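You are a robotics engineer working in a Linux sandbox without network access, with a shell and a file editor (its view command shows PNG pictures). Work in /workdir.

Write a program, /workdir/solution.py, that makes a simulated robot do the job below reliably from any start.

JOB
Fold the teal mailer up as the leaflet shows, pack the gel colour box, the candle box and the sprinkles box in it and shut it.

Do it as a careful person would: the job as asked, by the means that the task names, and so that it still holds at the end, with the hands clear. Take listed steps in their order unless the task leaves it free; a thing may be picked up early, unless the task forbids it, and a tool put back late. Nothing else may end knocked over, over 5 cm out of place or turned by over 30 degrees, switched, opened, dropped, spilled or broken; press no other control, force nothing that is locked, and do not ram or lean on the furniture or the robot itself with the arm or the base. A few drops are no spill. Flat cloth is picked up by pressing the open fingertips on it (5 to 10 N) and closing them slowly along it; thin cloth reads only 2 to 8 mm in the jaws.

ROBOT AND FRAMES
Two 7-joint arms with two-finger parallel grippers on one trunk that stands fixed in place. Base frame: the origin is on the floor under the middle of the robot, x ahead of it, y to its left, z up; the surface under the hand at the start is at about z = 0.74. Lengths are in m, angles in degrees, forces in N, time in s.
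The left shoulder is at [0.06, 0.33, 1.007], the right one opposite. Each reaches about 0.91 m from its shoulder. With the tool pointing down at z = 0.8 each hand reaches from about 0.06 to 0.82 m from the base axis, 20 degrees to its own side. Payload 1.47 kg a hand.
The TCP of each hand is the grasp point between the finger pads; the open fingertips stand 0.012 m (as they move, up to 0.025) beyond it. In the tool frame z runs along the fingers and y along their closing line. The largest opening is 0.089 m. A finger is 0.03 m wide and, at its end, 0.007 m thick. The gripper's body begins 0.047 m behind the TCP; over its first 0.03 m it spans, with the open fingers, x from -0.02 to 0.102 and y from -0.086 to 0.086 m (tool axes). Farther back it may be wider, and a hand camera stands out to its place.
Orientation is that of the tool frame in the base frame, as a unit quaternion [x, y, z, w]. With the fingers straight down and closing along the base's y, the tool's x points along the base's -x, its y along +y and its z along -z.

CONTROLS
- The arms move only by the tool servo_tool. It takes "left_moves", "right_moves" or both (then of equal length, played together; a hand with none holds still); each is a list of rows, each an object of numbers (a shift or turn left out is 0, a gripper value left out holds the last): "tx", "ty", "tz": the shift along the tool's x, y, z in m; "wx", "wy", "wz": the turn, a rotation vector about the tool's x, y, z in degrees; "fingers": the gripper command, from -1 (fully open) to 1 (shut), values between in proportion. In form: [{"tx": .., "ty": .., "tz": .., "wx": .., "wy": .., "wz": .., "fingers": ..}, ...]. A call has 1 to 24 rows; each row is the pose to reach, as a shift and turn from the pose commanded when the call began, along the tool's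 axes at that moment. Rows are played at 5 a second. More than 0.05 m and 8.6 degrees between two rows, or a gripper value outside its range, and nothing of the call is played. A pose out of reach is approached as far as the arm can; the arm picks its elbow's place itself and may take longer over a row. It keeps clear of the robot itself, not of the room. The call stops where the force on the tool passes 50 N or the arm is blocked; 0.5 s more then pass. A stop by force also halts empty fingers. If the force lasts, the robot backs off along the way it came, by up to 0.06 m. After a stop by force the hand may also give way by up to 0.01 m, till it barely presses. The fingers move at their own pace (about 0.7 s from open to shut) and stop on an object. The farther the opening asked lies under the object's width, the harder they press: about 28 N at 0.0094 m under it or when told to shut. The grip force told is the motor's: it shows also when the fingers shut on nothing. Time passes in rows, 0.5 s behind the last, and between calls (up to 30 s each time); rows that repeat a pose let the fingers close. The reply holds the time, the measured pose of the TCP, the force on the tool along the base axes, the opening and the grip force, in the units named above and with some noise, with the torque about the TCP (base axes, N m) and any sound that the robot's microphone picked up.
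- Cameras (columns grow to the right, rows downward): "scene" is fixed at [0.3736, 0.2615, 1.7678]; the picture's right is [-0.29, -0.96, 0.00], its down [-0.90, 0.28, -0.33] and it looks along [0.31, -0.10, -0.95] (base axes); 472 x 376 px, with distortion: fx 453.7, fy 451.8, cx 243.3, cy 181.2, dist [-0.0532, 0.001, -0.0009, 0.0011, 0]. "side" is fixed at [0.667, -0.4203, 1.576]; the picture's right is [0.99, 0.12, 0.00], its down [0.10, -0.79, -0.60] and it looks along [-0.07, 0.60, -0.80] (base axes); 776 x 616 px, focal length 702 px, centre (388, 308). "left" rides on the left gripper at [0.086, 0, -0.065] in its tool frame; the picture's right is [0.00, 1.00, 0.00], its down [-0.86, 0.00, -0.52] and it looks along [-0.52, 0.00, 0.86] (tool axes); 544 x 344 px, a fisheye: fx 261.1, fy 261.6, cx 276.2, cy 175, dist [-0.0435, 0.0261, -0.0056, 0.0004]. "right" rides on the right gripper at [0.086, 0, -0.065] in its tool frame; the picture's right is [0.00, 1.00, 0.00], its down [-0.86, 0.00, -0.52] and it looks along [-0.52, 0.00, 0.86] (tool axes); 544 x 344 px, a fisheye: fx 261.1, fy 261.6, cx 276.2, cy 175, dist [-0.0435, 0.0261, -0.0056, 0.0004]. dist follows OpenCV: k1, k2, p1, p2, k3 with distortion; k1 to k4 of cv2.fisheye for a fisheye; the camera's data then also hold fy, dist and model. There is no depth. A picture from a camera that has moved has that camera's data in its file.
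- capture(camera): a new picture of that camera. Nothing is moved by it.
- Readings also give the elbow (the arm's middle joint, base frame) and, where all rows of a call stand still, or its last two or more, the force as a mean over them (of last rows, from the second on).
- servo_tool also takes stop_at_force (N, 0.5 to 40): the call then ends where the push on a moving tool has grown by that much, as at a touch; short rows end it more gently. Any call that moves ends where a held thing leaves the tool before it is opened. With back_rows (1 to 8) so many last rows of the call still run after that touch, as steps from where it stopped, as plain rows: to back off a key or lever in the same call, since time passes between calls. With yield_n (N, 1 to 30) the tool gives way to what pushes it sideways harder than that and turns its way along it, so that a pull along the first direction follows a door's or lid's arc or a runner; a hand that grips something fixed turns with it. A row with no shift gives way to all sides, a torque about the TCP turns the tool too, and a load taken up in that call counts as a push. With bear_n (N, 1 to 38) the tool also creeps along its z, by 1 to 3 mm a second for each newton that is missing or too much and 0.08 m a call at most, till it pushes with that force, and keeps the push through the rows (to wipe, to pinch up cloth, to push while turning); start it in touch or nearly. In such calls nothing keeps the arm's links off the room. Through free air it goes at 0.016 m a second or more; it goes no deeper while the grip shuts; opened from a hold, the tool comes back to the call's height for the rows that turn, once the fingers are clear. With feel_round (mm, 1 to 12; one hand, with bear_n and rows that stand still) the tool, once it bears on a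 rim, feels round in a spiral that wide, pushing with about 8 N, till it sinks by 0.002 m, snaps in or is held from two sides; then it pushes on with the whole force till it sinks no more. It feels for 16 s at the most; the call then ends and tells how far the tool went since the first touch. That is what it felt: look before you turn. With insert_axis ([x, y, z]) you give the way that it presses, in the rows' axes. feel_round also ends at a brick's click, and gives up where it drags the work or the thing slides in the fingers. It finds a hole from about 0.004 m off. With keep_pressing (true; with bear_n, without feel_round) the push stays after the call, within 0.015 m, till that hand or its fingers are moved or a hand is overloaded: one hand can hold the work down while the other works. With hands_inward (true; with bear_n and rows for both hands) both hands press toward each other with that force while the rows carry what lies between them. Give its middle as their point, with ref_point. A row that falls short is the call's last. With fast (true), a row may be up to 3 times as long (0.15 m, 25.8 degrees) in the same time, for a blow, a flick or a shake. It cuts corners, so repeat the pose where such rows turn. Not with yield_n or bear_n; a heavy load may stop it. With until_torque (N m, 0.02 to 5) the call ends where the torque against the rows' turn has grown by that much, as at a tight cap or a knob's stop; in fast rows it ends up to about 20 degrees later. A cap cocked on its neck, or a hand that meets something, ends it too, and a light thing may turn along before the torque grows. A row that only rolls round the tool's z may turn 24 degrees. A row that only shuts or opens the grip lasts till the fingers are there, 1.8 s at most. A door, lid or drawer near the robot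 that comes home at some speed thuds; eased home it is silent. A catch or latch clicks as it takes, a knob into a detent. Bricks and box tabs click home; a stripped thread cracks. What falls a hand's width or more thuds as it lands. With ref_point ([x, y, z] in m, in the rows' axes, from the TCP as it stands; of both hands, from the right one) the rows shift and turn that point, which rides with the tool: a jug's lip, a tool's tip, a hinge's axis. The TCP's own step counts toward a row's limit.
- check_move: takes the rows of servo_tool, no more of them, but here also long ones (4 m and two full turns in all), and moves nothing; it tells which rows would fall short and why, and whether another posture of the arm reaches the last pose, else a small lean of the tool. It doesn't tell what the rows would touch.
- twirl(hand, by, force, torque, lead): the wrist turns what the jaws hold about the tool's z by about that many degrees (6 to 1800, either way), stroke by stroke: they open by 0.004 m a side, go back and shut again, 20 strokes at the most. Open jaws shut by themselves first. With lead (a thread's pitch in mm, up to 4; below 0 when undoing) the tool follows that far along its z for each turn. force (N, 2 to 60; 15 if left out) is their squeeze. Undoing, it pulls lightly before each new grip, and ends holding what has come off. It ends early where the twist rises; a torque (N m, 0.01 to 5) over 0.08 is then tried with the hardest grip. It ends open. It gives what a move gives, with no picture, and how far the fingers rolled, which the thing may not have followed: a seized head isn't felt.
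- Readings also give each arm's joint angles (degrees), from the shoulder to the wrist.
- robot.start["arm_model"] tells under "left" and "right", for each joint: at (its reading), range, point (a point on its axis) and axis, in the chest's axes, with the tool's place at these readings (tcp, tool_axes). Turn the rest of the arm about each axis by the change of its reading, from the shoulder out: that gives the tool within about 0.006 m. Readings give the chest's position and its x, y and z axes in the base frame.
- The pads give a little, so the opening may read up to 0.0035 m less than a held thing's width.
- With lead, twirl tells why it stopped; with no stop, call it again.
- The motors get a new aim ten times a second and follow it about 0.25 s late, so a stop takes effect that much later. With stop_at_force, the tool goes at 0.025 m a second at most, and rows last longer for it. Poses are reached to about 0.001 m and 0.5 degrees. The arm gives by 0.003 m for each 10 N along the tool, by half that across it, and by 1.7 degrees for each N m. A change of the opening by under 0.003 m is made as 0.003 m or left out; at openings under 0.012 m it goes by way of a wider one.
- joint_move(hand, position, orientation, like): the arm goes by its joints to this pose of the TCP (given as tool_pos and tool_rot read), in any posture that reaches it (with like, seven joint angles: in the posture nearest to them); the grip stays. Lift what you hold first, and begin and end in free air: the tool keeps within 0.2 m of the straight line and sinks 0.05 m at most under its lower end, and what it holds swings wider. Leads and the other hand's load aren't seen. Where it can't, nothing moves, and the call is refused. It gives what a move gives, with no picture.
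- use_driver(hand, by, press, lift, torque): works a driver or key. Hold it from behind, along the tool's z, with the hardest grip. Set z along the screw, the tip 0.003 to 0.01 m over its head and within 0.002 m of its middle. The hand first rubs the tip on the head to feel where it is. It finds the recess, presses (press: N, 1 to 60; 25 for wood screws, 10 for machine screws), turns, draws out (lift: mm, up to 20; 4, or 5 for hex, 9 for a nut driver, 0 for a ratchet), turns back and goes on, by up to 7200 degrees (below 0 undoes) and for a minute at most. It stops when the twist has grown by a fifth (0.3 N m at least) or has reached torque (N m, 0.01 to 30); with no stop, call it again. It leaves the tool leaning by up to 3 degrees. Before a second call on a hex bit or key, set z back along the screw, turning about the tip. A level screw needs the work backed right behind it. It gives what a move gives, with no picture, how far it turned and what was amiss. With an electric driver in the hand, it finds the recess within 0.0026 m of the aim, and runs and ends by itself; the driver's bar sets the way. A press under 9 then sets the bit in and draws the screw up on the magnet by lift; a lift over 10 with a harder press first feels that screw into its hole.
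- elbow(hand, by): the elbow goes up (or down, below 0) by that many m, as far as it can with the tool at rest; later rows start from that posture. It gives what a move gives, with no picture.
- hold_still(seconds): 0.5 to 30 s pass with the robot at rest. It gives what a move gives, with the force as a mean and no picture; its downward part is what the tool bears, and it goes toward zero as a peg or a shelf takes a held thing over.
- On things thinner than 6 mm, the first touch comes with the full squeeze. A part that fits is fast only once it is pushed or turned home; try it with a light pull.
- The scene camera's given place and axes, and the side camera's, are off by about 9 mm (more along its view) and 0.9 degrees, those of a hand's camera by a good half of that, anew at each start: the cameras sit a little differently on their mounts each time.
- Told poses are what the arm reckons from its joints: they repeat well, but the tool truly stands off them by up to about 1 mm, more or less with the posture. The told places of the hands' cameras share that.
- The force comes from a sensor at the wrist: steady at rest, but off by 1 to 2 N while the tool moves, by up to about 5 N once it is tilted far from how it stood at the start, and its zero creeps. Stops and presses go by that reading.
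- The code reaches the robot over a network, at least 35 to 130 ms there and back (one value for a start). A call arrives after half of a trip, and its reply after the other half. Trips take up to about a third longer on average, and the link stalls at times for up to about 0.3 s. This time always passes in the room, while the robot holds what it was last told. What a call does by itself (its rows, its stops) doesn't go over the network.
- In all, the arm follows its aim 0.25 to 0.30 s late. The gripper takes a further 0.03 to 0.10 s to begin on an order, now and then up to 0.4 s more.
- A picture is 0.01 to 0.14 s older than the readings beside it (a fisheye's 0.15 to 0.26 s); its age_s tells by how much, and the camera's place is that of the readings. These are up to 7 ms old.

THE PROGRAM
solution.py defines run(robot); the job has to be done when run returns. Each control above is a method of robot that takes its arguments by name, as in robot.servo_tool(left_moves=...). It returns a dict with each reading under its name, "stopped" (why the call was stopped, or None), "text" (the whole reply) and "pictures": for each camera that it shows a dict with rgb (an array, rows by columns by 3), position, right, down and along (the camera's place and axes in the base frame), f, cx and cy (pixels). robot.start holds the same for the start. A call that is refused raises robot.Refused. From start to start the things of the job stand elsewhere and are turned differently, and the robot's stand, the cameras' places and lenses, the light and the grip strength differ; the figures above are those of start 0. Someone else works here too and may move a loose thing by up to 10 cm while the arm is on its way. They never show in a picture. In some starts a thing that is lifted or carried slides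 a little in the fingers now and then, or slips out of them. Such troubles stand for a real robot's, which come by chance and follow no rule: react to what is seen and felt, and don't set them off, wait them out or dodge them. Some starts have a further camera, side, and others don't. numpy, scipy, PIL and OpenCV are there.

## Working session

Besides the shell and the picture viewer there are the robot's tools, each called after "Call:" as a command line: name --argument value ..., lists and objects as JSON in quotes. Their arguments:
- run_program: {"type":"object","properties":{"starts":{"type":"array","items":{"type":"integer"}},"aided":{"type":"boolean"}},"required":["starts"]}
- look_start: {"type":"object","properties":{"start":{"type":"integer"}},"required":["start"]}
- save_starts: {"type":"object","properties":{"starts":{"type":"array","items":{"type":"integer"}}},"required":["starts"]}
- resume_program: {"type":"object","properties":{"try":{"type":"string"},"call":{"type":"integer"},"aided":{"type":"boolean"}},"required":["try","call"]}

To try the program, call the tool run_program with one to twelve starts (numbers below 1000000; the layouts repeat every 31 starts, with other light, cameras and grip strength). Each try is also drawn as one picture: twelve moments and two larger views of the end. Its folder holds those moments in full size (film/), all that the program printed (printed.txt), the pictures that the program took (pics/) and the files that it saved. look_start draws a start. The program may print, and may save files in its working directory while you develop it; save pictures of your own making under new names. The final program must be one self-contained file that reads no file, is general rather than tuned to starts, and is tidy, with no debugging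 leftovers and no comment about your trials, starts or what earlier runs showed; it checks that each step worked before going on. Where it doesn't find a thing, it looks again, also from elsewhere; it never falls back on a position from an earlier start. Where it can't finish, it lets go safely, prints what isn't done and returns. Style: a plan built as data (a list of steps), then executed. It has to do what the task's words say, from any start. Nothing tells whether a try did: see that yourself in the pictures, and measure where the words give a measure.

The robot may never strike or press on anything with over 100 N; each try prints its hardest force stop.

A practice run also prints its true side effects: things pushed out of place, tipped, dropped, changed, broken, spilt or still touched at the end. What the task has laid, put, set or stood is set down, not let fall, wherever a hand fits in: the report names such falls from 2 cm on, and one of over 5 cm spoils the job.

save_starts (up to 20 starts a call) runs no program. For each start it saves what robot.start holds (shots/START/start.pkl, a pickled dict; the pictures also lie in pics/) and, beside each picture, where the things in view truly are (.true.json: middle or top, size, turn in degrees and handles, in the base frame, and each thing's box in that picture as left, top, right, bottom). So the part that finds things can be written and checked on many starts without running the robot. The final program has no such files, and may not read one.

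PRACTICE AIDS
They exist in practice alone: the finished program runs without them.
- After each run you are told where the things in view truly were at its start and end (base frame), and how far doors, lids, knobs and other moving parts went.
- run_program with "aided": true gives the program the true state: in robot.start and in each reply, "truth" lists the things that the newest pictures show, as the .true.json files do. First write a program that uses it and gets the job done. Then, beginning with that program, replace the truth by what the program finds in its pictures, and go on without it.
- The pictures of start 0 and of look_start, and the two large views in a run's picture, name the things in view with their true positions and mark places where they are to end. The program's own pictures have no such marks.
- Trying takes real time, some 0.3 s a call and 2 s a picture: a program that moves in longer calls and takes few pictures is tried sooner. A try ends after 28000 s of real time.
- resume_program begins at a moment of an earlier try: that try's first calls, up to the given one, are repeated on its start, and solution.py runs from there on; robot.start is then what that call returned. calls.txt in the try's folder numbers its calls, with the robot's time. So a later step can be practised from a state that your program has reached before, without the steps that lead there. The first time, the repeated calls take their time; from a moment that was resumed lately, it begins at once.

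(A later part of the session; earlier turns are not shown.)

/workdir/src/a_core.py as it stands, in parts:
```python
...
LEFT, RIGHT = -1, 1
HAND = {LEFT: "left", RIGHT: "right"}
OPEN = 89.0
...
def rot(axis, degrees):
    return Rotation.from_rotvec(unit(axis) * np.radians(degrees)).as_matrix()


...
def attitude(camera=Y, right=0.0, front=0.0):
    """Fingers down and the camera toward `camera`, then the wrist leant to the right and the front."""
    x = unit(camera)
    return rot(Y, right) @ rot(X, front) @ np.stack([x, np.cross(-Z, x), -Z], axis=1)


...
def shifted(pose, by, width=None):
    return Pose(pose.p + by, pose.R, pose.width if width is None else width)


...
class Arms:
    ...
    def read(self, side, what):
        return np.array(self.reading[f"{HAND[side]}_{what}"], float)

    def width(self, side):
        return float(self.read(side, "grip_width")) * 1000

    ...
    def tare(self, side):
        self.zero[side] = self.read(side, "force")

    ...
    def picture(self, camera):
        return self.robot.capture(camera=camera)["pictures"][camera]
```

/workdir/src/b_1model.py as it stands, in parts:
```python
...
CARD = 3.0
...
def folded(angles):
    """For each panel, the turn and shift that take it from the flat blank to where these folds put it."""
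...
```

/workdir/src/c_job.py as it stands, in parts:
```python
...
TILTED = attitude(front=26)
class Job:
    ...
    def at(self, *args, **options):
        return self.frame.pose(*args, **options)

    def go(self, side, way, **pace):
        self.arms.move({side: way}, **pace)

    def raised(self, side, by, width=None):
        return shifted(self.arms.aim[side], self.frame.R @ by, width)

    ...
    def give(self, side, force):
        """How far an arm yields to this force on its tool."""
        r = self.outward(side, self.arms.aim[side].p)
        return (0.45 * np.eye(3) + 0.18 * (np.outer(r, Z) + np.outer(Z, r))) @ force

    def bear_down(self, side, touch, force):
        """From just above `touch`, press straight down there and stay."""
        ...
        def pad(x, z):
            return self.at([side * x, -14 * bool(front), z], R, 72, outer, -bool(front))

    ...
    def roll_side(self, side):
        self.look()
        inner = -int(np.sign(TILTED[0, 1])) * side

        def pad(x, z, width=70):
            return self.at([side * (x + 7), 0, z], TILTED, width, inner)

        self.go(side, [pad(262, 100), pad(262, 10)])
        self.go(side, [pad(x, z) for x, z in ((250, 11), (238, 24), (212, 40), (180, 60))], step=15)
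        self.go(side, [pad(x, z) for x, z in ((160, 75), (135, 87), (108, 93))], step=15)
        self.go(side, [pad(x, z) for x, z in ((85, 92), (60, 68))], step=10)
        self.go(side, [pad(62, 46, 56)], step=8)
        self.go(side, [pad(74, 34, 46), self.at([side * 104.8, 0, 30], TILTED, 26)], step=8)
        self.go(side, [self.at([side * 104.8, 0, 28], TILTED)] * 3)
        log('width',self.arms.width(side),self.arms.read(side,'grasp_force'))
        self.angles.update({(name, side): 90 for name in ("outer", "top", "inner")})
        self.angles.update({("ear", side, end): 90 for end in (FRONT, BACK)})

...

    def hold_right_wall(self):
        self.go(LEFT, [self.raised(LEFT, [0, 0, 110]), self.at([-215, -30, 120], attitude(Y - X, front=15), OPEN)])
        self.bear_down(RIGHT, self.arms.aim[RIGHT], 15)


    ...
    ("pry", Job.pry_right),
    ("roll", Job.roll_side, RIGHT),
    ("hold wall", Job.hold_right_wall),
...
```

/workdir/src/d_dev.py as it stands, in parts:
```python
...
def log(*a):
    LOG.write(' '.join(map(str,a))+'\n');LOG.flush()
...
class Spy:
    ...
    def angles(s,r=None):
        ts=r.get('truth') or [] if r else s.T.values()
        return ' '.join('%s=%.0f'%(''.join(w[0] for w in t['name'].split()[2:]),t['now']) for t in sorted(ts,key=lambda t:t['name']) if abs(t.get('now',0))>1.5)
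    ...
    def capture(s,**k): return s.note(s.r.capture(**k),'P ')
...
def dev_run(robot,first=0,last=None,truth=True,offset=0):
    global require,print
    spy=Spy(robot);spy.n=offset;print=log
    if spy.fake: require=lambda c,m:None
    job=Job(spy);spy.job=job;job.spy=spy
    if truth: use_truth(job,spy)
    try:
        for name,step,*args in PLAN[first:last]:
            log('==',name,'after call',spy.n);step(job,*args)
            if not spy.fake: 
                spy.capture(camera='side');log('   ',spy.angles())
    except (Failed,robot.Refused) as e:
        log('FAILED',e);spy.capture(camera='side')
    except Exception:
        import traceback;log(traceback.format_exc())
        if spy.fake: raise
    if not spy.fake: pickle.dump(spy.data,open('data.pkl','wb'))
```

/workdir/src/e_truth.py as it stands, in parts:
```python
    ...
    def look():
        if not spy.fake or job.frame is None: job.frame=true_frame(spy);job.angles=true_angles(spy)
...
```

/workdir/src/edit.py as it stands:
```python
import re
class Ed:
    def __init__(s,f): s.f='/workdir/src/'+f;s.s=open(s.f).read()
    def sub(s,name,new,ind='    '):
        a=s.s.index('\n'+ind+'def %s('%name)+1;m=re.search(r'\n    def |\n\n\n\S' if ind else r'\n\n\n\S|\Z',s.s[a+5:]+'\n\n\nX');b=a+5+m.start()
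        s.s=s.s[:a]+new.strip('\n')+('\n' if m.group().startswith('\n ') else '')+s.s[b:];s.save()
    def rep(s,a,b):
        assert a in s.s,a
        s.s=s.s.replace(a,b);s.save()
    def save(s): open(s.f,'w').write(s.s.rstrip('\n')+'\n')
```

```bash
cd /workdir/src; cat clear.py; ls /workdir /workdir/dev /workdir/runs; ./lg 022_start14 30 100
```

```text
"""Offline clearance check of the gripper against the mailer's panels (design tool)."""
exec(open('/workdir/src/a_core.py').read());exec(open('/workdir/src/b_1model.py').read())
np.set_printoptions(precision=1,suppress=True,linewidth=200)
F0=Frame(0,0,0);F0.origin[2]=0
at=F0.pose
def _box(x,y,z,h=5):
    g=[np.linspace(a,b,max(2,int(abs(b-a)/h)+1)) for a,b in (x,y,z)]
    P=np.stack(np.meshgrid(*g),-1).reshape(-1,3)
    on=np.zeros(len(P),bool)
    for i,(a,b) in enumerate((x,y,z)): on|=(P[:,i]==a)|(P[:,i]==b)
    return P[on]
def gripper(w):
    t=tip_reach(w);T=tip_reach(0);h=w/2;G={}
    both=lambda P:np.r_[P,P*[1,-1,1]]
    G['tip']=both(_box((-16,16),(h,h+7),(t-12,t),2))
    G['finger']=both(np.r_[_box((-16,16),(h,h+7),(t-45,t-12),3),_box((-8,8),(h,h+14),(t-62,t-12),3)])
    k=55+(88-55)*w/89
    G['knuckle']=both(np.concatenate([_box((-14,14),(y-8,y),(z-4,z+4),4) for y,z in zip(np.linspace(h+22,k,7),np.linspace(t-45,T-70,7))]+[_box((-14,14),(20,k),(T-90,T-67))]))
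    G['body']=_box((-22,35),(-52,52),(T-154,T-77))
    G['backbox']=_box((-58,-22),(-25,25),(T-154,T-112))
    G['camera']=np.r_[_box((77,117),(-22,22),(T-130,T-95)),np.concatenate([_box((x-6,x+6),(-12,12),(T-d-5,T-d+5)) for x,d in zip(np.linspace(40,90,6),np.linspace(154,128,6))])]
    a=np.linspace(0,2*np.pi,40);G['wrist']=np.concatenate([np.c_[42*np.cos(a),42*np.sin(a),0*a+T-d] for d in range(154,330,8)])
    return G
def points(pose): return {k:P@pose.R.T+pose.p for k,P in gripper(pose.width).items()}
def poly_dist(P,O):
    A=O;B=np.roll(O,-1,0);D=B-A
    t=np.clip(((P[:,None]-A)*D).sum(-1)/(D*D).sum(-1),0,1);d=np.linalg.norm(P[:,None]-A-t[...,None]*D,axis=-1).min(1)
    cr=((A[:,1]>P[:,1:2])!=(B[:,1]>P[:,1:2]))&(P[:,:1]<A[:,0]+(P[:,1:2]-A[:,1])*D[:,0]/np.where(D[:,1]==0,1e-9,D[:,1]))
    return np.where(cr.sum(1)%2==1,0,d)
def nm(n): return n if isinstance(n,str) else n[0]+''.join({-1:'-',1:'+'}[v] for v in n[1:])
def clearance(pose,angles,other=None,limit=14):
    out={};G=points(pose);pl=folded(angles)
    for part,P in G.items():
        if P[:,2].min()<limit: out[part,'table']=P[:,2].min()
        for name,(R,t) in pl.items():
            Q=(P-t)@R;near=np.abs(Q[:,2]-1.5)<limit+2
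            if near.any():
                d=np.hypot(poly_dist(Q[near,:2],PANELS[name].outline),Q[near,2]-1.5).min()-1.5
                if d<limit: out[part,nm(name)]=d
    if other is not None:
        from scipy.spatial import cKDTree
        for p2,Q in points(other).items():
            tr=cKDTree(Q)
            for part,P in G.items():
                d=tr.query(P,distance_upper_bound=40)[0].min()
                if d<35: out[part,'other.'+p2]=d
    return out
def show(label,pose,angles,other=None,limit=14):
    print(label,' '.join('%s/%s=%.0f'%(*k,v) for k,v in sorted(clearance(pose,angles,other,limit).items(),key=lambda kv:kv[1])))
def draw(poses,angles,file='/workdir/v/a.png',views=((-60,30),(0,90),(0,0),(90,0)),size=400,scale=0.75):
    ims=[];pl=folded(angles)
    for az,el in views:
        V=rot(X,-(90-el))@rot(Z,-az);im=np.full((size,size,3),255,np.uint8);items=[]
        px=lambda P:np.c_[size/2+scale*((P-[0,0,70])@V.T)[:,0],size/2-scale*((P-[0,0,70])@V.T)[:,1]]
        for name,(R,t) in pl.items():
            O=PANELS[name].outline;P=np.c_[O,0*O[:,0]+1.5]@R.T+t
            cv2.polylines(im,[np.int32(px(P)*16)],True,(110,110,0),1,cv2.LINE_AA,4)
        for pose,col in zip(poses,((0,0,200),(200,0,0),(0,150,0),(120,0,120))):
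            for part,P in points(pose).items():
                for u,v in np.int32(px(P[::3])):
                    if 0<=u<size and 0<=v<size: im[v,u]=col
        ims.append(im)
    cv2.imwrite(file,np.hstack(ims))
def touching(point,n,R,width=0.0):
    n=np.asarray(n,float)
    return at(np.asarray(point,float)+n*(1.5+15.5*abs(n@R[:,0])+(7+width/2)*abs(n@R[:,1])),R,width)
import pickle
_st=pickle.load(open('/workdir/shots/0/start.pkl','rb'));CH={s:Chain(_st,h) for s,h in HAND.items()}
def ik(side,pose,x,y,yaw=-90):
    return CH[side].posture(F0.carried(pose,Frame(x,y,yaw)))
def lean(toward,by,camera):
    c,s=cos_sin(toward);cc,cs=cos_sin(camera)
    return rot([-s,c,0],by)@attitude([cc,cs,0])
/workdir:
dev
pics
runs
shots
solution.py
src
start0
v

/workdir/dev:
base.py
e1.py
e2.py
e3.py
fake.py
geo.py
kin.py
last
lib.py
mk
model0.py
t.py
top.py
top2.py
x1.py
x2.py

/workdir/runs:
003_start14
004_start14
005_start14
006_start14
007_start14
008_start14
009_start14
010_start14
011_start14
012_start14
013_start14
013_start30
015_start107
015_start14
015_start45
015_start76
016_start107
016_start14
016_start45
016_start76
017_start107
017_start14
017_start45
017_start76
018_start14
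018_start45
019_start107
019_start138
019_start14
019_start45
019_start76
020_start0
020_start14
021_start0
021_start14
021_start7
022_start0
022_start14
022_start7
#30 t49 kink_front:4 m446,146,804/-87/69 bw=8 fw=69 l=5 rlw=4 L -3,1,20 R 1,3,-1
#31 t52 kink_front:5 m479,147,776/-87/31 bw=2 fw=31 l=2 rlw=2 L -3,0,20 R 1,2,0
#32 t54 kink_front:6 m477,147,776/-88/30 fw=30 L 0,0,0 R 1,2,0
#33 t55 kink_front:7 m478,151,756/-89/12 L 0,0,0 R 1,2,0
#35 t57 hold:4 m478,152,756/-89/12 L 0,0,0 R 1,2,0
#36 t58 bear_down:3 m480,152,742/-89/0 bw=14 l=8 rlw=14 L 0,4,17 R 2,2,-2
#37 t59 bear_down:8 m479,152,741/-89/0 bw=15 l=9 L 0,0,26 R 1,2,-1
#38 t62 raise_back:5 m478,153,741/-88/0 bw=95 l=8 rlw=4 L -1,0,27 R 0,3,0
#39 t63 raise_back:6 bw=121 l=6 rlw=3 tf=-2 L -1,1,28 R 1,5,0
#40 t65 raise_back:7 m478,155,741/-87/0 bw=115 rlw=0 l=0 tf=0 L -2,0,28 R 0,3,2
#41 t66 raise_back:8 bw=132 l=-10 L -2,0,27 R 0,10,1
#42 t97 W raise_back:9 m478,154,741/-87/0 L -2,-2,27 R 1,7,3
#43 t98 raise_back:10 bw=101 rlw=2 l=0 L -2,-1,29 R 1,2,0
#44 t100 raise_back:11 bw=74 rlw=0 L -2,-1,28 R 1,1,0
#46 t102 raise_front:3 m475,155,741/-88/0 bw=73 L 0,0,0 R 1,1,0
#47 t104 hold:4 m474,163,741/-86/0 L 0,0,0 R 1,1,0
#48 t106 bear_down:3 L 0,0,0 R 1,0,17
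#49 t107 bear_down:8 L 0,0,0 R 1,0,25
#50 t108 raise_front:7 L 0,0,0 R 1,0,25
#51 t111 raise_front:9 m475,164,744/-87/1 fw=88 row=2 L 0,-3,-2 R 0,0,25
#52 t112 raise_front:10 m477,164,741/-88/0 fw=133 row=0 L 0,-2,2 R -1,1,24
#53 t143 W raise_front:11 L 1,-1,3 R 0,1,24
#54 t146 raise_front:12 fw=79 L 0,0,0 R 0,1,24
#56 t148 lay_handle_back:3 liw=38 L 0,0,0 R 0,1,24
#57 t153 lay_handle_back:5 m477,164,742/-88/0 liw=4 lwt=0 L 0,0,1 R 0,0,24
#58 t155 lay_handle_back:6 liw=18 lwt=3 L 0,0,0 R -1,1,24
#60 t157 fold_ear:11 m477,164,741/-88/0 lbe=2 L -1,0,1 R -1,1,24
#61 t160 fold_ear:14 bw=72 lbe=134 L -1,-1,1 R 0,1,24
#62 t166 W fold_ear:15 bw=70 lbe=133 L -1,0,0 R 0,0,24
#63 t167 fold_ear:16 bw=68 lbe=77 liw=19 L 0,0,0 R 0,0,25
#65 t169 fold_ear:13 L 0,0,0 R 0,0,25
#66 t172 fold_ear:14 fw=78 lfe=134 L -1,0,0 R 0,0,24
#67 t178 W fold_ear:15 lfe=133 L -1,0,0 R 0,1,24
#68 t179 fold_ear:16 lbe=76 lfe=77 L 0,0,0 R 0,1,24
#70 t181 change_holds:2 m475,163,741/-88/0 L 0,0,0 R 1,1,0
#71 t184 hold:4 fw=75 L 0,0,0 R 1,0,-1
#72 t185 bear_down:3 L -1,-3,21 R 1,0,-1
#74 t189 fold_ear:11 rbe=5 L 0,-3,21 R 1,0,1
#75 t192 fold_ear:14 bw=70 rbe=135 L -1,-3,22 R 1,-1,0
#76 t197 W fold_ear:15 m476,163,741/-88/0 lwt=4 rbe=134 L -1,-2,21 R 1,-1,0
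#77 t200 fold_ear:16 bw=66 rbe=78 L -1,-2,21 R 1,-1,0
#79 t202 fold_ear:13 L -1,-2,21 R 0,0,0
#80 t205 fold_ear:14 fw=77 rfe=134 L -1,-3,21 R 1,0,0
#81 t210 W fold_ear:15 fw=76 L -1,-2,21 R 1,0,0
#82 t212 fold_ear:16 fw=74 rfe=78 L -1,-2,20 R 0,0,0
#84 t214 pry_right:1 L -1,-2,20 R 0,-1,0
#85 t216 pry_side:8 L 0,-2,20 R 0,-2,0
#86 t218 pry_side:11 L -1,-2,21 R 0,-1,0
#87 t218 pry_side:11 L -1,-2,21 R 0,-1,1
#88 t219 pry_side:11 L -1,-2,21 R 0,-1,4
#89 t221 pry_side:15 L -1,-2,20 R 5,-2,6
#90 t222 pry_side:15 L -1,-2,20 R 6,-2,6
#91 t224 pry_side:18 riw=27 rwt=18 L -1,-2,20 R 7,-1,4
#92 t225 pry_side:19 riw=67 rwt=16 L -1,-2,21 R 1,-1,2
#93 t226 pry_side:20 riw=30 rwt=3 L -1,-2,20 R 0,-1,0
#95 t228 roll_side:7 L -1,-3,22 R 0,-2,0
#96 t230 roll_side:8 riw=70 row=14 rwt=16 L -1,-3,21 R 2,-1,0
#97 t232 roll_side:9 rfe=81 riw=65 row=66 rwt=14 L -1,-3,21 R 1,0,1
#98 t234 roll_side:10 rbe=92 rfe=92 riw=79 row=91 L -1,-3,22 R -1,3,6
#99 t236 roll_side:11 bw=67 rbe=89 rfe=89 riw=83 row=89 rwt=11 L -1,-2,21 R -2,2,6
#100 t237 roll_side:12 riw=92 rwt=5 L -1,-2,21 R -4,-1,16
```

View /workdir/start0/pics/000_side.png

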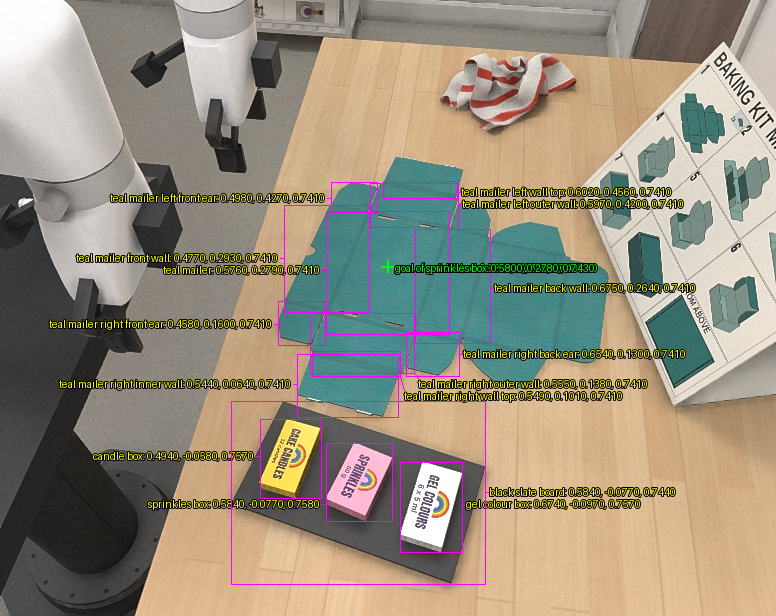

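```bash
cd /workdir/src; cat > /tmp/p.py <<'EOF'
from edit import Ed
e=Ed('c_job.py')
e.rep('''    def hold_right_wall(self):''','''    def on_ears(self, along, share):
        """The left hand's pose with a fingertip on each left ear, the walls being this share of the way up."""
        walls = {("wall", end): self.angles["wall", end] * (1 - share) + 91 * share for end in (FRONT, BACK)}
        places = folded({**self.angles, **walls})
        front, back = (turn @ [-105 - along, end * (130.5 - 0.54 * (along - 36.5)), CARD / 2] + shift
                       for end in (FRONT, BACK) for turn, shift in [places["ear", LEFT, end]])
        _, dy, dz = back - front
        return self.at((front + back) / 2, attitude(-X, front=np.degrees(np.arctan2(dz, dy))), np.hypot(dy, dz) - 12)

    def pull_walls_up(self):
        self.look()
        along = next((a for a in range(40, 58) if self.on_ears(a, 0).width < OPEN - 1), 58)
        first = self.on_ears(along, 0)
        log('note',along,first.width)
        self.go(LEFT, [self.raised(LEFT, [0, 0, 100]), shifted(first, 25 * Z), shifted(first, 8 * Z)])
        self.arms.tare(LEFT)
        sink = -self.give(LEFT, 10 * Z) - 2 * Z
        self.go(LEFT, first, step=4)
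        self.go(LEFT, shifted(first, sink), step=4)
        for share in (.25,.5,.75,1):
            self.go(LEFT, shifted(self.on_ears(along, share), sink), step=2)

    def hold_right_wall(self):''')
e.rep('''    ("roll", Job.roll_side, RIGHT),''','''    ("pull", Job.pull_walls_up),
    ("roll", Job.roll_side, RIGHT),''')
e.rep('''        self.go(side, [pad(x, z) for x, z in ((85, 92), (60, 68))], step=10)
        self.go(side, [pad(62, 46, 56)], step=8)
        self.go(side, [pad(74, 34, 46), self.at([side * 104.8, 0, 30], TILTED, 26)], step=8)
''','''        self.go(side, [pad(x, z) for x, z in ((85, 92), (60, 68))], step=10)
        self.go(side, [pad(62, 46, 56)], step=8)
        self.go(side, [pad(74, 34, 46)], step=8)
        self.go(side, [self.at([side * 104.8, 0, 30], TILTED, 26)], step=8)
''')
EOF
python3 /tmp/p.py 2>&1 || PYTHONPATH=. python3 /tmp/p.py; ./mk "14,18,offset=94"
```

```text
Traceback (most recent call last):
  File "/tmp/p.py", line 1, in <module>
    from edit import Ed
ModuleNotFoundError: No module named 'edit'
```

Call:
resume_program --try "022_start14" --call 94 --aided true

```text
start 14: the program ran to its end; ended at 250 s after 19 calls; force stops 0; side effects: prize box right front ear is still touched; prize box right back ear is still touched; picture: runs/023_start14/film.png
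truly, at the start (base frame, m): teal mailer middle [0.506, 0.13, 0.741], turned -87.0 degrees; gel colour box middle [0.45, -0.387, 0.757], turned 148.0 degrees; teal mailer inside top [0.51, 0.13, 0.743], turned -87.0 degrees; candle box middle [0.552, -0.234, 0.757], turned 149.0 degrees; sprinkles box middle [0.501, -0.31, 0.758], turned 142.0 degrees; black slate board middle [0.501, -0.31, 0.744], turned 146.0 degrees; teal mailer front wall middle [0.406, 0.124, 0.741], turned to 0.0 degrees (shut 90.0, open 0.0); teal mailer right front ear middle [0.415, -0.011, 0.741], turned to -0.0 degrees (shut 90.0, open 0.0); teal mailer right outer wall middle [0.515, -0.012, 0.741], turned to 0.0 degrees (shut 90.0, open 0.0); teal mailer back wall middle [0.607, 0.136, 0.741], turned to -0.0 degrees (shut 90.0, open 0.0); teal mailer left front ear middle [0.399, 0.259, 0.741], turned to -0.0 degrees (shut 90.0, open 0.0); teal mailer right wall top middle [0.517, -0.05, 0.741], turned to 0.0 degrees (shut 90.0, open 0.0); teal mailer left outer wall middle [0.498, 0.272, 0.741], turned to 0.0 degrees (shut 90.0, open 0.0); teal mailer right back ear middle [0.613, 0.001, 0.741], turned to 0.0 degrees (shut 90.0, open 0.0); teal mailer right inner wall middle [0.519, -0.086, 0.741], turned to 0.0 degrees (shut 90.0, open 0.0); teal mailer left wall top middle [0.495, 0.309, 0.741], turned to 0.0 degrees (shut 90.0, open 0.0)
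truly, at the end (base frame, m): teal mailer middle [0.478, 0.165, 0.742], turned -88.0 degrees; gel colour box middle [0.45, -0.387, 0.757], turned 148.0 degrees; teal mailer inside top [0.482, 0.165, 0.743], turned -88.0 degrees; candle box middle [0.552, -0.234, 0.757], turned 149.0 degrees; sprinkles box middle [0.501, -0.31, 0.758], turned 142.0 degrees; teal mailer right front ear middle [0.446, 0.059, 0.773], turned to 89.9 degrees (shut 90.0, open 0.0); teal mailer right back ear middle [0.517, 0.062, 0.773], turned to 90.0 degrees (shut 90.0, open 0.0); teal mailer right outer wall middle [0.483, 0.023, 0.742], turned to 0.1 degrees (shut 90.0, open 0.0); teal mailer left lid wing middle [0.537, 0.29, 0.876], turned to -1.4 degrees (shut 90.0, open 0.0); teal mailer right wall top middle [0.485, -0.015, 0.742], turned to 3.6 degrees (shut 90.0, open 0.0); teal mailer right inner wall middle [0.485, -0.04, 0.767], turned to 45.2 degrees (shut 90.0, open 0.0); teal mailer right lid wing middle [0.544, 0.045, 0.876], turned to 1.3 degrees (shut 90.0, open 0.0); teal mailer front wall middle [0.413, 0.163, 0.775], turned to 91.8 degrees (shut 90.0, open 0.0); teal mailer left front ear middle [0.438, 0.275, 0.773], turned to 77.0 degrees (shut 90.0, open 0.0); teal mailer left back ear middle [0.51, 0.279, 0.773], turned to 75.7 degrees (shut 90.0, open 0.0); teal mailer back wall middle [0.543, 0.167, 0.776], turned to 92.0 degrees (shut 90.0, open 0.0)
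truly, parts that move: teal mailer front wall turns from 90 (shut) to 0 (open) degrees: 0 at the start, 0 to 132.9 on the way, 91.8 at the end; teal mailer right front ear turns from 90 (shut) to 0 (open) degrees: -0 at the start, -0.5 to 134.5 on the way, 89.9 at the end; teal mailer right outer wall turns from 90 (shut) to 0 (open) degrees: 0 at the start, -0.6 to 3.5 on the way, 0.1 at the end; teal mailer back wall turns from 90 (shut) to 0 (open) degrees: -0 at the start, -1.6 to 132 on the way, 92 at the end; teal mailer left front ear turns from 90 (shut) to 0 (open) degrees: -0 at the start, -0 to 133.5 on the way, 77 at the end; teal mailer right wall top turns from 90 (shut) to 0 (open) degrees: 0 at the start, 0 to 17.5 on the way, 3.6 at the end; teal mailer left outer wall turns from 90 (shut) to 0 (open) degrees: 0 at the start, -0.7 to 8.4 on the way, 0.1 at the end; teal mailer right back ear turns from 90 (shut) to 0 (open) degrees: 0 at the start, -0.1 to 135 on the way, 90 at the end
```

```bash
cd /workdir/src; ./lg 023_start14 90 130
```

```text
#95 t228 pull_walls_up:5 m475,163,741/-88/0 lbe=76 lfe=77 liw=19 lwt=4 rbe=78 rfe=78 riw=30 rwt=3 L -1,0,4 R 0,-1,0
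#96 t230 pull_walls_up:8 bw=77 lfe=76 L -2,0,6 R 0,-1,0
#97 t232 pull_walls_up:9 bw=84 fw=92 lfe=77 llw=-2 L 0,-1,7 R 0,-1,0
#98 t233 pull_walls_up:11 llw=0 L -1,0,6 R 0,-1,0
#99 t234 pull_walls_up:11 m475,163,742/-88/0 lfe=76 llw=-2 L 0,0,8 R 0,-1,0
#100 t234 pull_walls_up:11 lbe=77 L -1,-3,12 R 0,-1,0
#101 t235 pull_walls_up:11 m477,163,742/-88/0 lbe=76 llw=0 L -1,-8,20 R 0,-1,0
#103 t237 roll_side:7 bw=88 L -1,-7,20 R -1,-1,0
#104 t240 roll_side:8 m478,163,746/-88/3 lfe=77 low=3 riw=79 row=4 rwt=17 L -5,-7,18 R 2,-1,0
#105 t241 roll_side:9 m478,163,742/-88/0 lbe=77 lfe=78 riw=46 rwt=4 low=0 row=0 L 1,-7,18 R -1,-2,0
#106 t243 roll_side:10 L 0,-7,17 R 0,-1,0
#107 t245 roll_side:11 L 0,-7,17 R 0,-1,0
#108 t246 roll_side:12 L 0,-7,17 R -1,-1,0
#109 t246 roll_side:13 m480,163,742/-88/0 rbe=79 rfe=79 L -1,-6,14 R 1,-1,1
#110 t248 roll_side:14 m481,164,741/-88/0 lbe=76 lfe=79 rbe=90 rfe=90 riw=45 L 0,0,9 R 0,1,3
width 3.0 25.3
#112 t250 hold_right_wall:1 m478,165,741/-88/0 bw=92 lfe=77 L 0,0,0 R 0,-1,0 stopped in row 3 (left hand): the held thing left the tool; the commanded pose is now the mea
```

View /workdir/runs/023_start14/film.png

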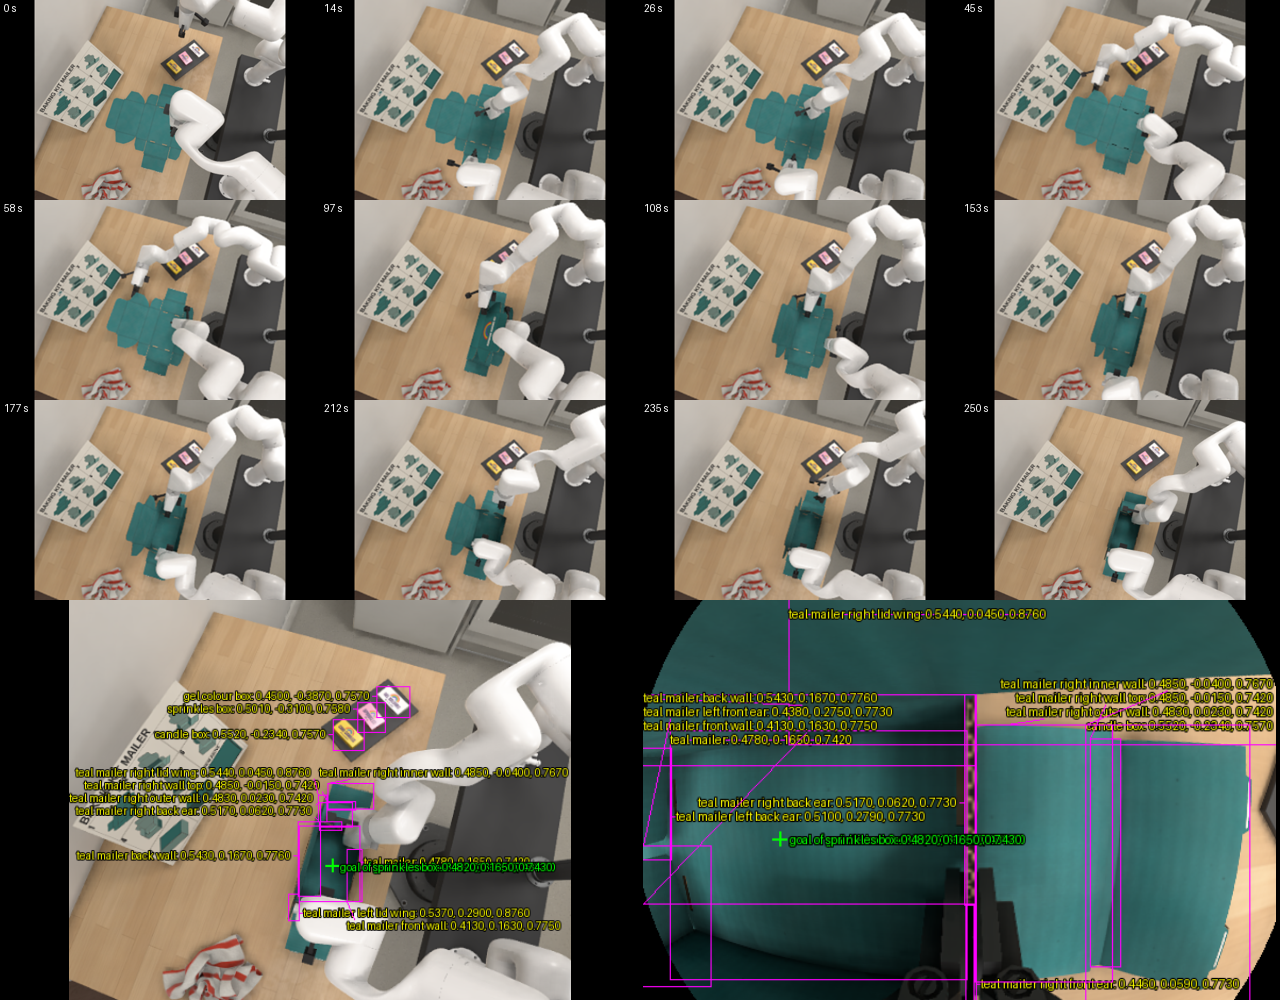

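```bash
cd /workdir/src; cat > /tmp/p.py <<'EOF'
from edit import Ed
e=Ed('c_job.py')
e.sub('on_ears','')
e.sub('pull_walls_up','''
    def pull_walls_up(self):
        self.look()
        R = attitude(-X)
        self.go(LEFT, [self.raised(LEFT, [0, 0, 100]), self.at([-114, 0, 115], R, OPEN), self.at([-114, 0, 92], R, OPEN)])
        self.arms.tare(LEFT)
        self.look()
        sink = -self.give(LEFT, 12 * Z)
        self.go(LEFT, [self.at([-114, 0, 70], R, OPEN), shifted(self.at([-114, 0, 66], R, 60), sink)], step=4)
''')
e.sub('roll_side','''
    def rolling(self, side, x, z, width=70):
        return self.at([side * (x + 7), 0, z], TILTED, width, -int(np.sign(TILTED[0, 1])) * side)

    def raise_side(self, side):
        self.look()
        for step, way in ((48, [(262, 100), (262, 8)]),
                          (15, [(247, 8), (240, 20), (231, 30), (215, 36), (198, 34), (184, 32)]),
                          (15, [(174, 47), (162, 64), (146, 79), (120, 92)])):
            self.go(side, [self.rolling(side, *point) for point in way], step=step)

    def roll_side(self, side):
        self.look()
        for way in ([(100, 94)], [(80, 88)], [(62, 70)], [(60, 56, 64)], [(64, 44, 56)], [(74, 34, 46)], [(85,30,26)]):
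            self.go(side, [self.rolling(side, *point) for point in way], step=8)
            self.arms.picture(HAND[side])
        self.go(side, [self.at([side * 104.8, 0, 28], TILTED)] * 3)
        log('width',self.arms.width(side),self.arms.read(side,'grasp_force'))
        self.go(side, [self.at([side * 104.8, 0, 22], TILTED)], step=2)
        self.arms.picture(HAND[side])
        self.go(side, [self.at([side * 104.8, 0, 28], TILTED, 50)] * 3)
        self.arms.picture(HAND[side])
        self.angles.update({(name, side): 90 for name in ("outer", "top", "inner")})
        self.angles.update({("ear", side, end): 90 for end in (FRONT, BACK)})
''')
e.rep('''    ("pull", Job.pull_walls_up),''','''    ("raise side", Job.raise_side, RIGHT),
    ("pull", Job.pull_walls_up),''')
EOF
PYTHONPATH=. python3 /tmp/p.py; ./mk "14,17,offset=94"; grep -n "def pry_right" -B3 -A22 c_job.py | head -40
```

```text
226-        self.angles.update({(name, side): 90 for name in ("outer", "top", "inner")})
227-        self.angles.update({("ear", side, end): 90 for end in (FRONT, BACK)})
228-
229:    def pry_right(self):
230-        self.go(RIGHT, [self.at([215, -60, 120], attitude(X + Y, front=15), OPEN)])
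231-        self.look()
232-        self.pry_side(RIGHT, 26)
233-
234-
235-
236-    def pull_walls_up(self):
237-        self.look()
238-        R = attitude(-X)
239-        self.go(LEFT, [self.raised(LEFT, [0, 0, 100]), self.at([-114, 0, 115], R, OPEN), self.at([-114, 0, 92], R, OPEN)])
240-        self.arms.tare(LEFT)
241-        self.look()
242-        sink = -self.give(LEFT, 12 * Z)
243-        self.go(LEFT, [self.at([-114, 0, 70], R, OPEN), shifted(self.at([-114, 0, 66], R, 60), sink)], step=4)
244-
245-    def hold_right_wall(self):
246-        self.go(LEFT, [self.raised(LEFT, [0, 0, 110]), self.at([-215, -30, 120], attitude(Y - X, front=15), OPEN)])
247-        self.bear_down(RIGHT, self.arms.aim[RIGHT], 15)
248-
249-
250-PLAN = [
251-    ("park", Job.park),
```

Call:
resume_program --try "022_start14" --call 94 --aided true

```text
start 14: the program ran to its end; ended at 250 s after 27 calls; force stops 0; side effects: prize box left front ear is still touched; prize box left back ear is still touched; prize box left dust is still touched; picture: runs/024_start14/film.png
truly, at the start (base frame, m): teal mailer middle [0.506, 0.13, 0.741], turned -87.0 degrees; gel colour box middle [0.45, -0.387, 0.757], turned 148.0 degrees; teal mailer inside top [0.51, 0.13, 0.743], turned -87.0 degrees; candle box middle [0.552, -0.234, 0.757], turned 149.0 degrees; sprinkles box middle [0.501, -0.31, 0.758], turned 142.0 degrees; black slate board middle [0.501, -0.31, 0.744], turned 146.0 degrees; teal mailer front wall middle [0.406, 0.124, 0.741], turned to 0.0 degrees (shut 90.0, open 0.0); teal mailer right front ear middle [0.415, -0.011, 0.741], turned to -0.0 degrees (shut 90.0, open 0.0); teal mailer right outer wall middle [0.515, -0.012, 0.741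], turned to 0.0 degrees (shut 90.0, open 0.0); teal mailer back wall middle [0.607, 0.136, 0.741], turned to -0.0 degrees (shut 90.0, open 0.0); teal mailer left front ear middle [0.399, 0.259, 0.741], turned to -0.0 degrees (shut 90.0, open 0.0); teal mailer right wall top middle [0.517, -0.05, 0.741], turned to 0.0 degrees (shut 90.0, open 0.0); teal mailer left outer wall middle [0.498, 0.272, 0.741], turned to 0.0 degrees (shut 90.0, open 0.0); teal mailer right back ear middle [0.613, 0.001, 0.741], turned to 0.0 degrees (shut 90.0, open 0.0); teal mailer right inner wall middle [0.519, -0.086, 0.741], turned to 0.0 degrees (shut 90.0, open 0.0); teal mailer left wall top middle [0.495, 0.309, 0.741], turned to 0.0 degrees (shut 90.0, open 0.0)
truly, at the end (base frame, m): teal mailer middle [0.479, 0.164, 0.741], turned -88.0 degrees; gel colour box middle [0.45, -0.387, 0.757], turned 148.0 degrees; teal mailer inside top [0.483, 0.164, 0.743], turned -88.0 degrees; candle box middle [0.552, -0.234, 0.757], turned 149.0 degrees; sprinkles box middle [0.501, -0.31, 0.758], turned 142.0 degrees; teal mailer right front ear middle [0.447, 0.054, 0.773], turned to 82.3 degrees (shut 90.0, open 0.0); teal mailer left front ear middle [0.44, 0.274, 0.773], turned to 76.4 degrees (shut 90.0, open 0.0); teal mailer right back ear middle [0.52, 0.053, 0.774], turned to 77.6 degrees (shut 90.0, open 0.0); teal mailer right outer wall middle [0.483, 0.021, 0.742], turned to 0.0 degrees (shut 90.0, open 0.0); teal mailer left back ear middle [0.513, 0.276, 0.774], turned to 76.7 degrees (shut 90.0, open 0.0); teal mailer left outer wall middle [0.475, 0.306, 0.742], turned to 0.0 degrees (shut 90.0, open 0.0); teal mailer right wall top middle [0.485, -0.016, 0.742], turned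 to 2.9 degrees (shut 90.0, open 0.0); teal mailer left wall top middle [0.474, 0.343, 0.742], turned to 3.5 degrees (shut 90.0, open 0.0); teal mailer left lid wing middle [0.543, 0.288, 0.876], turned to -0.6 degrees (shut 90.0, open 0.0); teal mailer right inner wall middle [0.485, -0.041, 0.767], turned to 46.5 degrees (shut 90.0, open 0.0); teal mailer left inner wall middle [0.473, 0.378, 0.755], turned to 18.9 degrees (shut 90.0, open 0.0)
truly, parts that move: teal mailer front wall turns from 90 (shut) to 0 (open) degrees: 0 at the start, 0 to 73.9 on the way, 73.9 at the end; teal mailer right front ear turns from 90 (shut) to 0 (open) degrees: -0 at the start, -0 to 90.4 on the way, 82.3 at the end; teal mailer right outer wall turns from 90 (shut) to 0 (open) degrees: 0 at the start, -0.1 to 0.2 on the way, 0 at the end; teal mailer back wall turns from 90 (shut) to 0 (open) degrees: -0 at the start, -0 to 66.4 on the way, 66.4 at the end; teal mailer left front ear turns from 90 (shut) to 0 (open) degrees: -0 at the start, -0 to 76.8 on the way, 76.4 at the end; teal mailer right wall top turns from 90 (shut) to 0 (open) degrees: 0 at the start, 0 to 8 on the way, 2.9 at the end; teal mailer left outer wall turns from 90 (shut) to 0 (open) degrees: 0 at the start, 0 to 0 on the way, 0 at the end; teal mailer right back ear turns from 90 (shut) to 0 (open) degrees: 0 at the start, 0 to 90.4 on the way, 77.6 at the end
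```

```bash
cd /workdir/src; ./lg 024_start14 90 130
```

```text
#95 t228 raise_side:5 m476,163,741/-88/0 bw=66 fw=74 lbe=76 lfe=77 liw=19 lwt=4 riw=30 rwt=3 L -1,-3,21 R -1,-1,0
#96 t230 raise_side:5 rbe=78 rfe=78 riw=91 rwt=8 L -1,-2,21 R -1,-2,10
#97 t233 raise_side:5 riw=47 rwt=3 L -1,-2,21 R 0,-2,0
#99 t235 pull_walls_up:3 m475,163,741/-88/0 L 0,0,0 R 0,-1,0
#100 t237 pull_walls_up:7 m479,163,742/-88/0 lfe=76 L -1,-2,8 R 0,-1,0
#102 t238 roll_side:3 L -1,-3,8 R 0,-1,0
#104 t240 roll_side:3 L -1,-2,8 R 0,-1,0
#106 t242 roll_side:3 L -1,-2,8 R -1,-1,0
#108 t243 roll_side:3 L -1,-2,8 R -1,-1,0
#110 t244 roll_side:3 L -1,-2,8 R 0,-1,0
#112 t245 roll_side:3 L -1,-2,8 R 0,-1,0
#114 t246 roll_side:3 m479,163,741/-88/0 rbe=80 rfe=80 L -1,-2,8 R 0,-1,0
#116 t248 roll_side:5 lbe=77 rbe=90 rfe=90 riw=46 L -1,-1,7 R 2,-3,4
width 3.0 25.4
#117 t249 roll_side:7 m479,164,741/-88/0 L -1,0,6 R 5,-6,14
#119 t250 roll_side:9 rbe=78 rfe=82 L -1,-1,7 R -1,-1,0
```

```bash
cd /workdir/src; cat > /tmp/p.py <<'EOF'
from edit import Ed
e=Ed('c_job.py')
e.rep('\n\n\n\n    def pull_walls_up','\n\n    def pull_walls_up')
e.sub('rolling','''
    def rolling(self, side, x, z, lean=0, width=0):
        R = rot(Y, side * lean) @ TILTED
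        return self.at([side * x, 0, z] + 7 * side * rot(Y, side * lean)[:, 0], R, width, -int(np.sign(TILTED[0, 1])) * side)
''')
e.sub('raise_side','''
    def raise_side(self, side):
        self.look()
        for step, way in ((48, [(262, 100), (262, 10)]),
                          (15, [(247, 10), (240, 20, 5), (231, 30, 15)]),
                          (15, [(215, 32, 30), (198, 28, 42), (184, 26, 45)]),
                          (15, [(174, 44, 38), (161, 62, 25)]),
                          (15, [(146, 78, 12), (120, 92)])):
            self.go(side, [self.rolling(side, *point) for point in way], step=step)
''')
e.rep("([(100, 94)], [(80, 88)], [(62, 70)], [(60, 56, 64)], [(64, 44, 56)], [(74, 34, 46)], [(85,30,26)])","([(100, 94,0,30)], [(80, 88,0,60)], [(62, 70,0,66)], [(60, 56,0, 64)], [(64, 44,0, 56)], [(74, 34,0, 46)], [(85,30,0,26)])")
e=Ed('d_dev.py')
e.rep("spy.capture(camera='side');log('   ',spy.angles())","spy.capture(camera='scene');log('   ',spy.angles())")
EOF
PYTHONPATH=. python3 /tmp/p.py; ./mk "14,17,offset=94"
```

```text
(no output)
```

Call:
resume_program --try "022_start14" --call 94 --aided true

```text
start 14: the program ran to its end; ended at 257 s after 29 calls; force stops 0; side effects: prize box right inner is still touched; picture: runs/025_start14/film.png
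truly, at the start (base frame, m): teal mailer middle [0.506, 0.13, 0.741], turned -87.0 degrees; gel colour box middle [0.45, -0.387, 0.757], turned 148.0 degrees; teal mailer inside top [0.51, 0.13, 0.743], turned -87.0 degrees; candle box middle [0.552, -0.234, 0.757], turned 149.0 degrees; sprinkles box middle [0.501, -0.31, 0.758], turned 142.0 degrees; black slate board middle [0.501, -0.31, 0.744], turned 146.0 degrees; teal mailer front wall middle [0.406, 0.124, 0.741], turned to 0.0 degrees (shut 90.0, open 0.0); teal mailer right front ear middle [0.415, -0.011, 0.741], turned to -0.0 degrees (shut 90.0, open 0.0); teal mailer right outer wall middle [0.515, -0.012, 0.741], turned to 0.0 degrees (shut 90.0, open 0.0); teal mailer back wall middle [0.607, 0.136, 0.741], turned to -0.0 degrees (shut 90.0, open 0.0); teal mailer left front ear middle [0.399, 0.259, 0.741], turned to -0.0 degrees (shut 90.0, open 0.0); teal mailer right wall top middle [0.517, -0.05, 0.741], turned to 0.0 degrees (shut 90.0, open 0.0); teal mailer left outer wall middle [0.498, 0.272, 0.741], turned to 0.0 degrees (shut 90.0, open 0.0); teal mailer right back ear middle [0.613, 0.001, 0.741], turned to 0.0 degrees (shut 90.0, open 0.0); teal mailer right inner wall middle [0.519, -0.086, 0.741], turned to 0.0 degrees (shut 90.0, open 0.0); teal mailer left wall top middle [0.495, 0.309, 0.741], turned to 0.0 degrees (shut 90.0, open 0.0)
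truly, at the end (base frame, m): teal mailer middle [0.509, 0.394, 0.742], turned -101.0 degrees; gel colour box middle [0.45, -0.387, 0.757], turned 148.0 degrees; teal mailer inside top [0.513, 0.394, 0.743], turned -101.0 degrees; candle box middle [0.552, -0.234, 0.757], turned 149.0 degrees; sprinkles box middle [0.501, -0.31, 0.758], turned 142.0 degrees; teal mailer right inner wall middle [0.473, 0.201, 0.786], turned to 45.9 degrees (shut 90.0, open 0.0); teal mailer right front ear middle [0.442, 0.294, 0.781], turned to 77.4 degrees (shut 90.0, open 0.0); teal mailer front wall middle [0.434, 0.408, 0.774], turned to 73.5 degrees (shut 90.0, open 0.0); teal mailer right wall top middle [0.476, 0.219, 0.755], turned to 6.2 degrees (shut 90.0, open 0.0); teal mailer right back ear middle [0.541, 0.275, 0.783], turned to 77.1 degrees (shut 90.0, open 0.0); teal mailer right outer wall middle [0.483, 0.255, 0.748], turned to 11.0 degrees (shut 90.0, open 0.0); teal mailer back wall middle [0.588, 0.379, 0.773], turned to 65.3 degrees (shut 90.0, open 0.0); teal mailer lid middle [0.629, 0.372, 0.862], turned to 0.0 degrees (shut 90.0, open 0.0); teal mailer right lid wing middle [0.606, 0.251, 0.864], turned to 1.3 degrees (shut 90.0, open 0.0); teal mailer left front ear middle [0.481, 0.521, 0.78], turned to 61.9 degrees (shut 90.0, open 0.0); teal mailer left back ear middle [0.585, 0.499, 0.783], turned to 67.2 degrees (shut 90.0, open 0.0)
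truly, parts that move: teal mailer front wall turns from 90 (shut) to 0 (open) degrees: 0 at the start, 0 to 73.9 on the way, 73.5 at the end; teal mailer right front ear turns from 90 (shut) to 0 (open) degrees: -0 at the start, -0 to 80.9 on the way, 77.4 at the end; teal mailer right outer wall turns from 90 (shut) to 0 (open) degrees: 0 at the start, 0 to 65.6 on the way, 11 at the end; teal mailer back wall turns from 90 (shut) to 0 (open) degrees: -0 at the start, -0 to 66.4 on the way, 65.3 at the end; teal mailer left front ear turns from 90 (shut) to 0 (open) degrees: -0 at the start, -0 to 76.8 on the way, 61.9 at the end; teal mailer right wall top turns from 90 (shut) to 0 (open) degrees: 0 at the start, 0 to 15.7 on the way, 6.2 at the end; teal mailer left outer wall turns from 90 (shut) to 0 (open) degrees: 0 at the start, 0 to 0.2 on the way, 0.2 at the end; teal mailer right back ear turns from 90 (shut) to 0 (open) degrees: 0 at the start, 0 to 78.1 on the way, 77.1 at the end
```

```bash
cd /workdir/src; ./lg 025_start14 90 130
```

```text
#95 t228 raise_side:7 m476,163,741/-88/0 bw=66 fw=74 lbe=76 lfe=77 liw=19 lwt=4 rfe=78 riw=30 rwt=3 L -1,-3,22 R 0,-1,0
#96 t230 raise_side:7 rbe=78 riw=38 row=2 rwt=6 L 1,-1,19 R 1,-1,0
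#97 t231 raise_side:7 riw=64 row=4 rwt=15 L 1,-1,18 R 7,-1,1
#98 t233 raise_side:7 rbe=77 riw=70 row=34 rwt=16 L 0,-1,18 R 6,-2,2
#99 t234 raise_side:7 m476,164,741/-88/0 rbe=78 rfe=81 riw=62 row=66 rwt=10 L 0,-1,18 R 1,-2,1
#101 t236 pull_walls_up:3 m485,228,741/-92/0 lfe=76 rbe=77 rfe=78 riw=45 row=33 rwt=6 L 0,0,0 R 0,-1,0
#102 t241 pull_walls_up:7 m484,238,741/-94/0 lbe=67 lfe=61 riw=42 row=30 L 0,0,0 R 0,-1,0
#104 t244 roll_side:3 m494,305,741/-99/0 lfe=62 riw=51 row=40 rwt=7 L 0,0,0 R 0,-1,0
#106 t246 roll_side:3 m497,317,741/-100/0 riw=58 rwt=8 L 0,0,0 R 0,-2,1
#108 t248 roll_side:3 m501,348,741/-100/0 riw=55 row=36 L 0,0,0 R 0,-1,1
#110 t249 roll_side:3 m502,354,741/-100/0 riw=67 row=26 rwt=10 L 0,0,0 R 0,-1,1
#112 t250 roll_side:3 m502,355,741/-100/0 riw=76 row=16 rwt=11 L 0,0,0 R 1,-1,2
#114 t251 roll_side:3 m503,356,742/-100/0 row=8 L 0,0,0 R 1,-2,2
#116 t253 roll_side:3 m506,374,741/-100/0 bw=65 riw=55 rwt=7 L 0,0,0 R 0,-1,1
#118 t254 roll_side:5 riw=41 row=13 rwt=5 L 0,0,0 R 0,-1,1
width 0.0 22.5
#119 t255 roll_side:7 m506,376,741/-100/0 rfe=77 row=10 L 0,0,0 R 0,-1,1
#121 t256 roll_side:9 m509,394,742/-101/0 riw=46 row=11 rwt=6 L 0,0,0 R 0,-2,1
```

```bash
cd /workdir/src; cat > /tmp/p.py <<'EOF'
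from edit import Ed
e=Ed('c_job.py')
e.sub('pull_walls_up','''
    def pull_walls_up(self):
        self.look()
        R = attitude(X)
        self.go(RIGHT, [self.at([215, -20, 120], R, OPEN), self.at([114, 0, 120], R, OPEN), self.at([114, 0, 92], R, OPEN)])
        self.arms.tare(RIGHT)
        self.look()
        sink = -self.give(RIGHT, 12 * Z)
        self.go(RIGHT, [self.at([114, 0, 70], R, OPEN), shifted(self.at([114, 0, 65], R, 60), sink)], step=4)

    def clamp_ears(self):
        self.look()
        self.go(LEFT, [self.raised(LEFT, [0, 0, 100]), self.at([-130, -20, 110], attitude(Y - X, front=15), 60),
                       self.at([-110, 0, 90], TILTED, 60)])
        self.look()
        self.go(LEFT, [self.at([-110, 0, 38], TILTED, 50)], step=20)
        self.go(LEFT, [self.at([-105, 0, 36], TILTED)] * 3)
        log('width',self.arms.width(LEFT),self.arms.read(LEFT,'grasp_force'))
        self.go(RIGHT, [self.raised(RIGHT, [0, 0, 5], OPEN)] * 2 + [self.at([114, 0, 120], attitude(X), OPEN),
                self.at([215, -60, 120], attitude(X + Y, front=15), OPEN)])
        self.bear_down(LEFT, self.arms.aim[LEFT], 12)
''')
e.rep('''    ("raise side", Job.raise_side, RIGHT),
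    ("pull", Job.pull_walls_up),''','''    ("pull", Job.pull_walls_up),
    ("clamp", Job.clamp_ears),
    ("raise side", Job.raise_side, RIGHT),''')
EOF
PYTHONPATH=. python3 /tmp/p.py; ./mk "14,18,offset=94"
```

```text
(no output)
```

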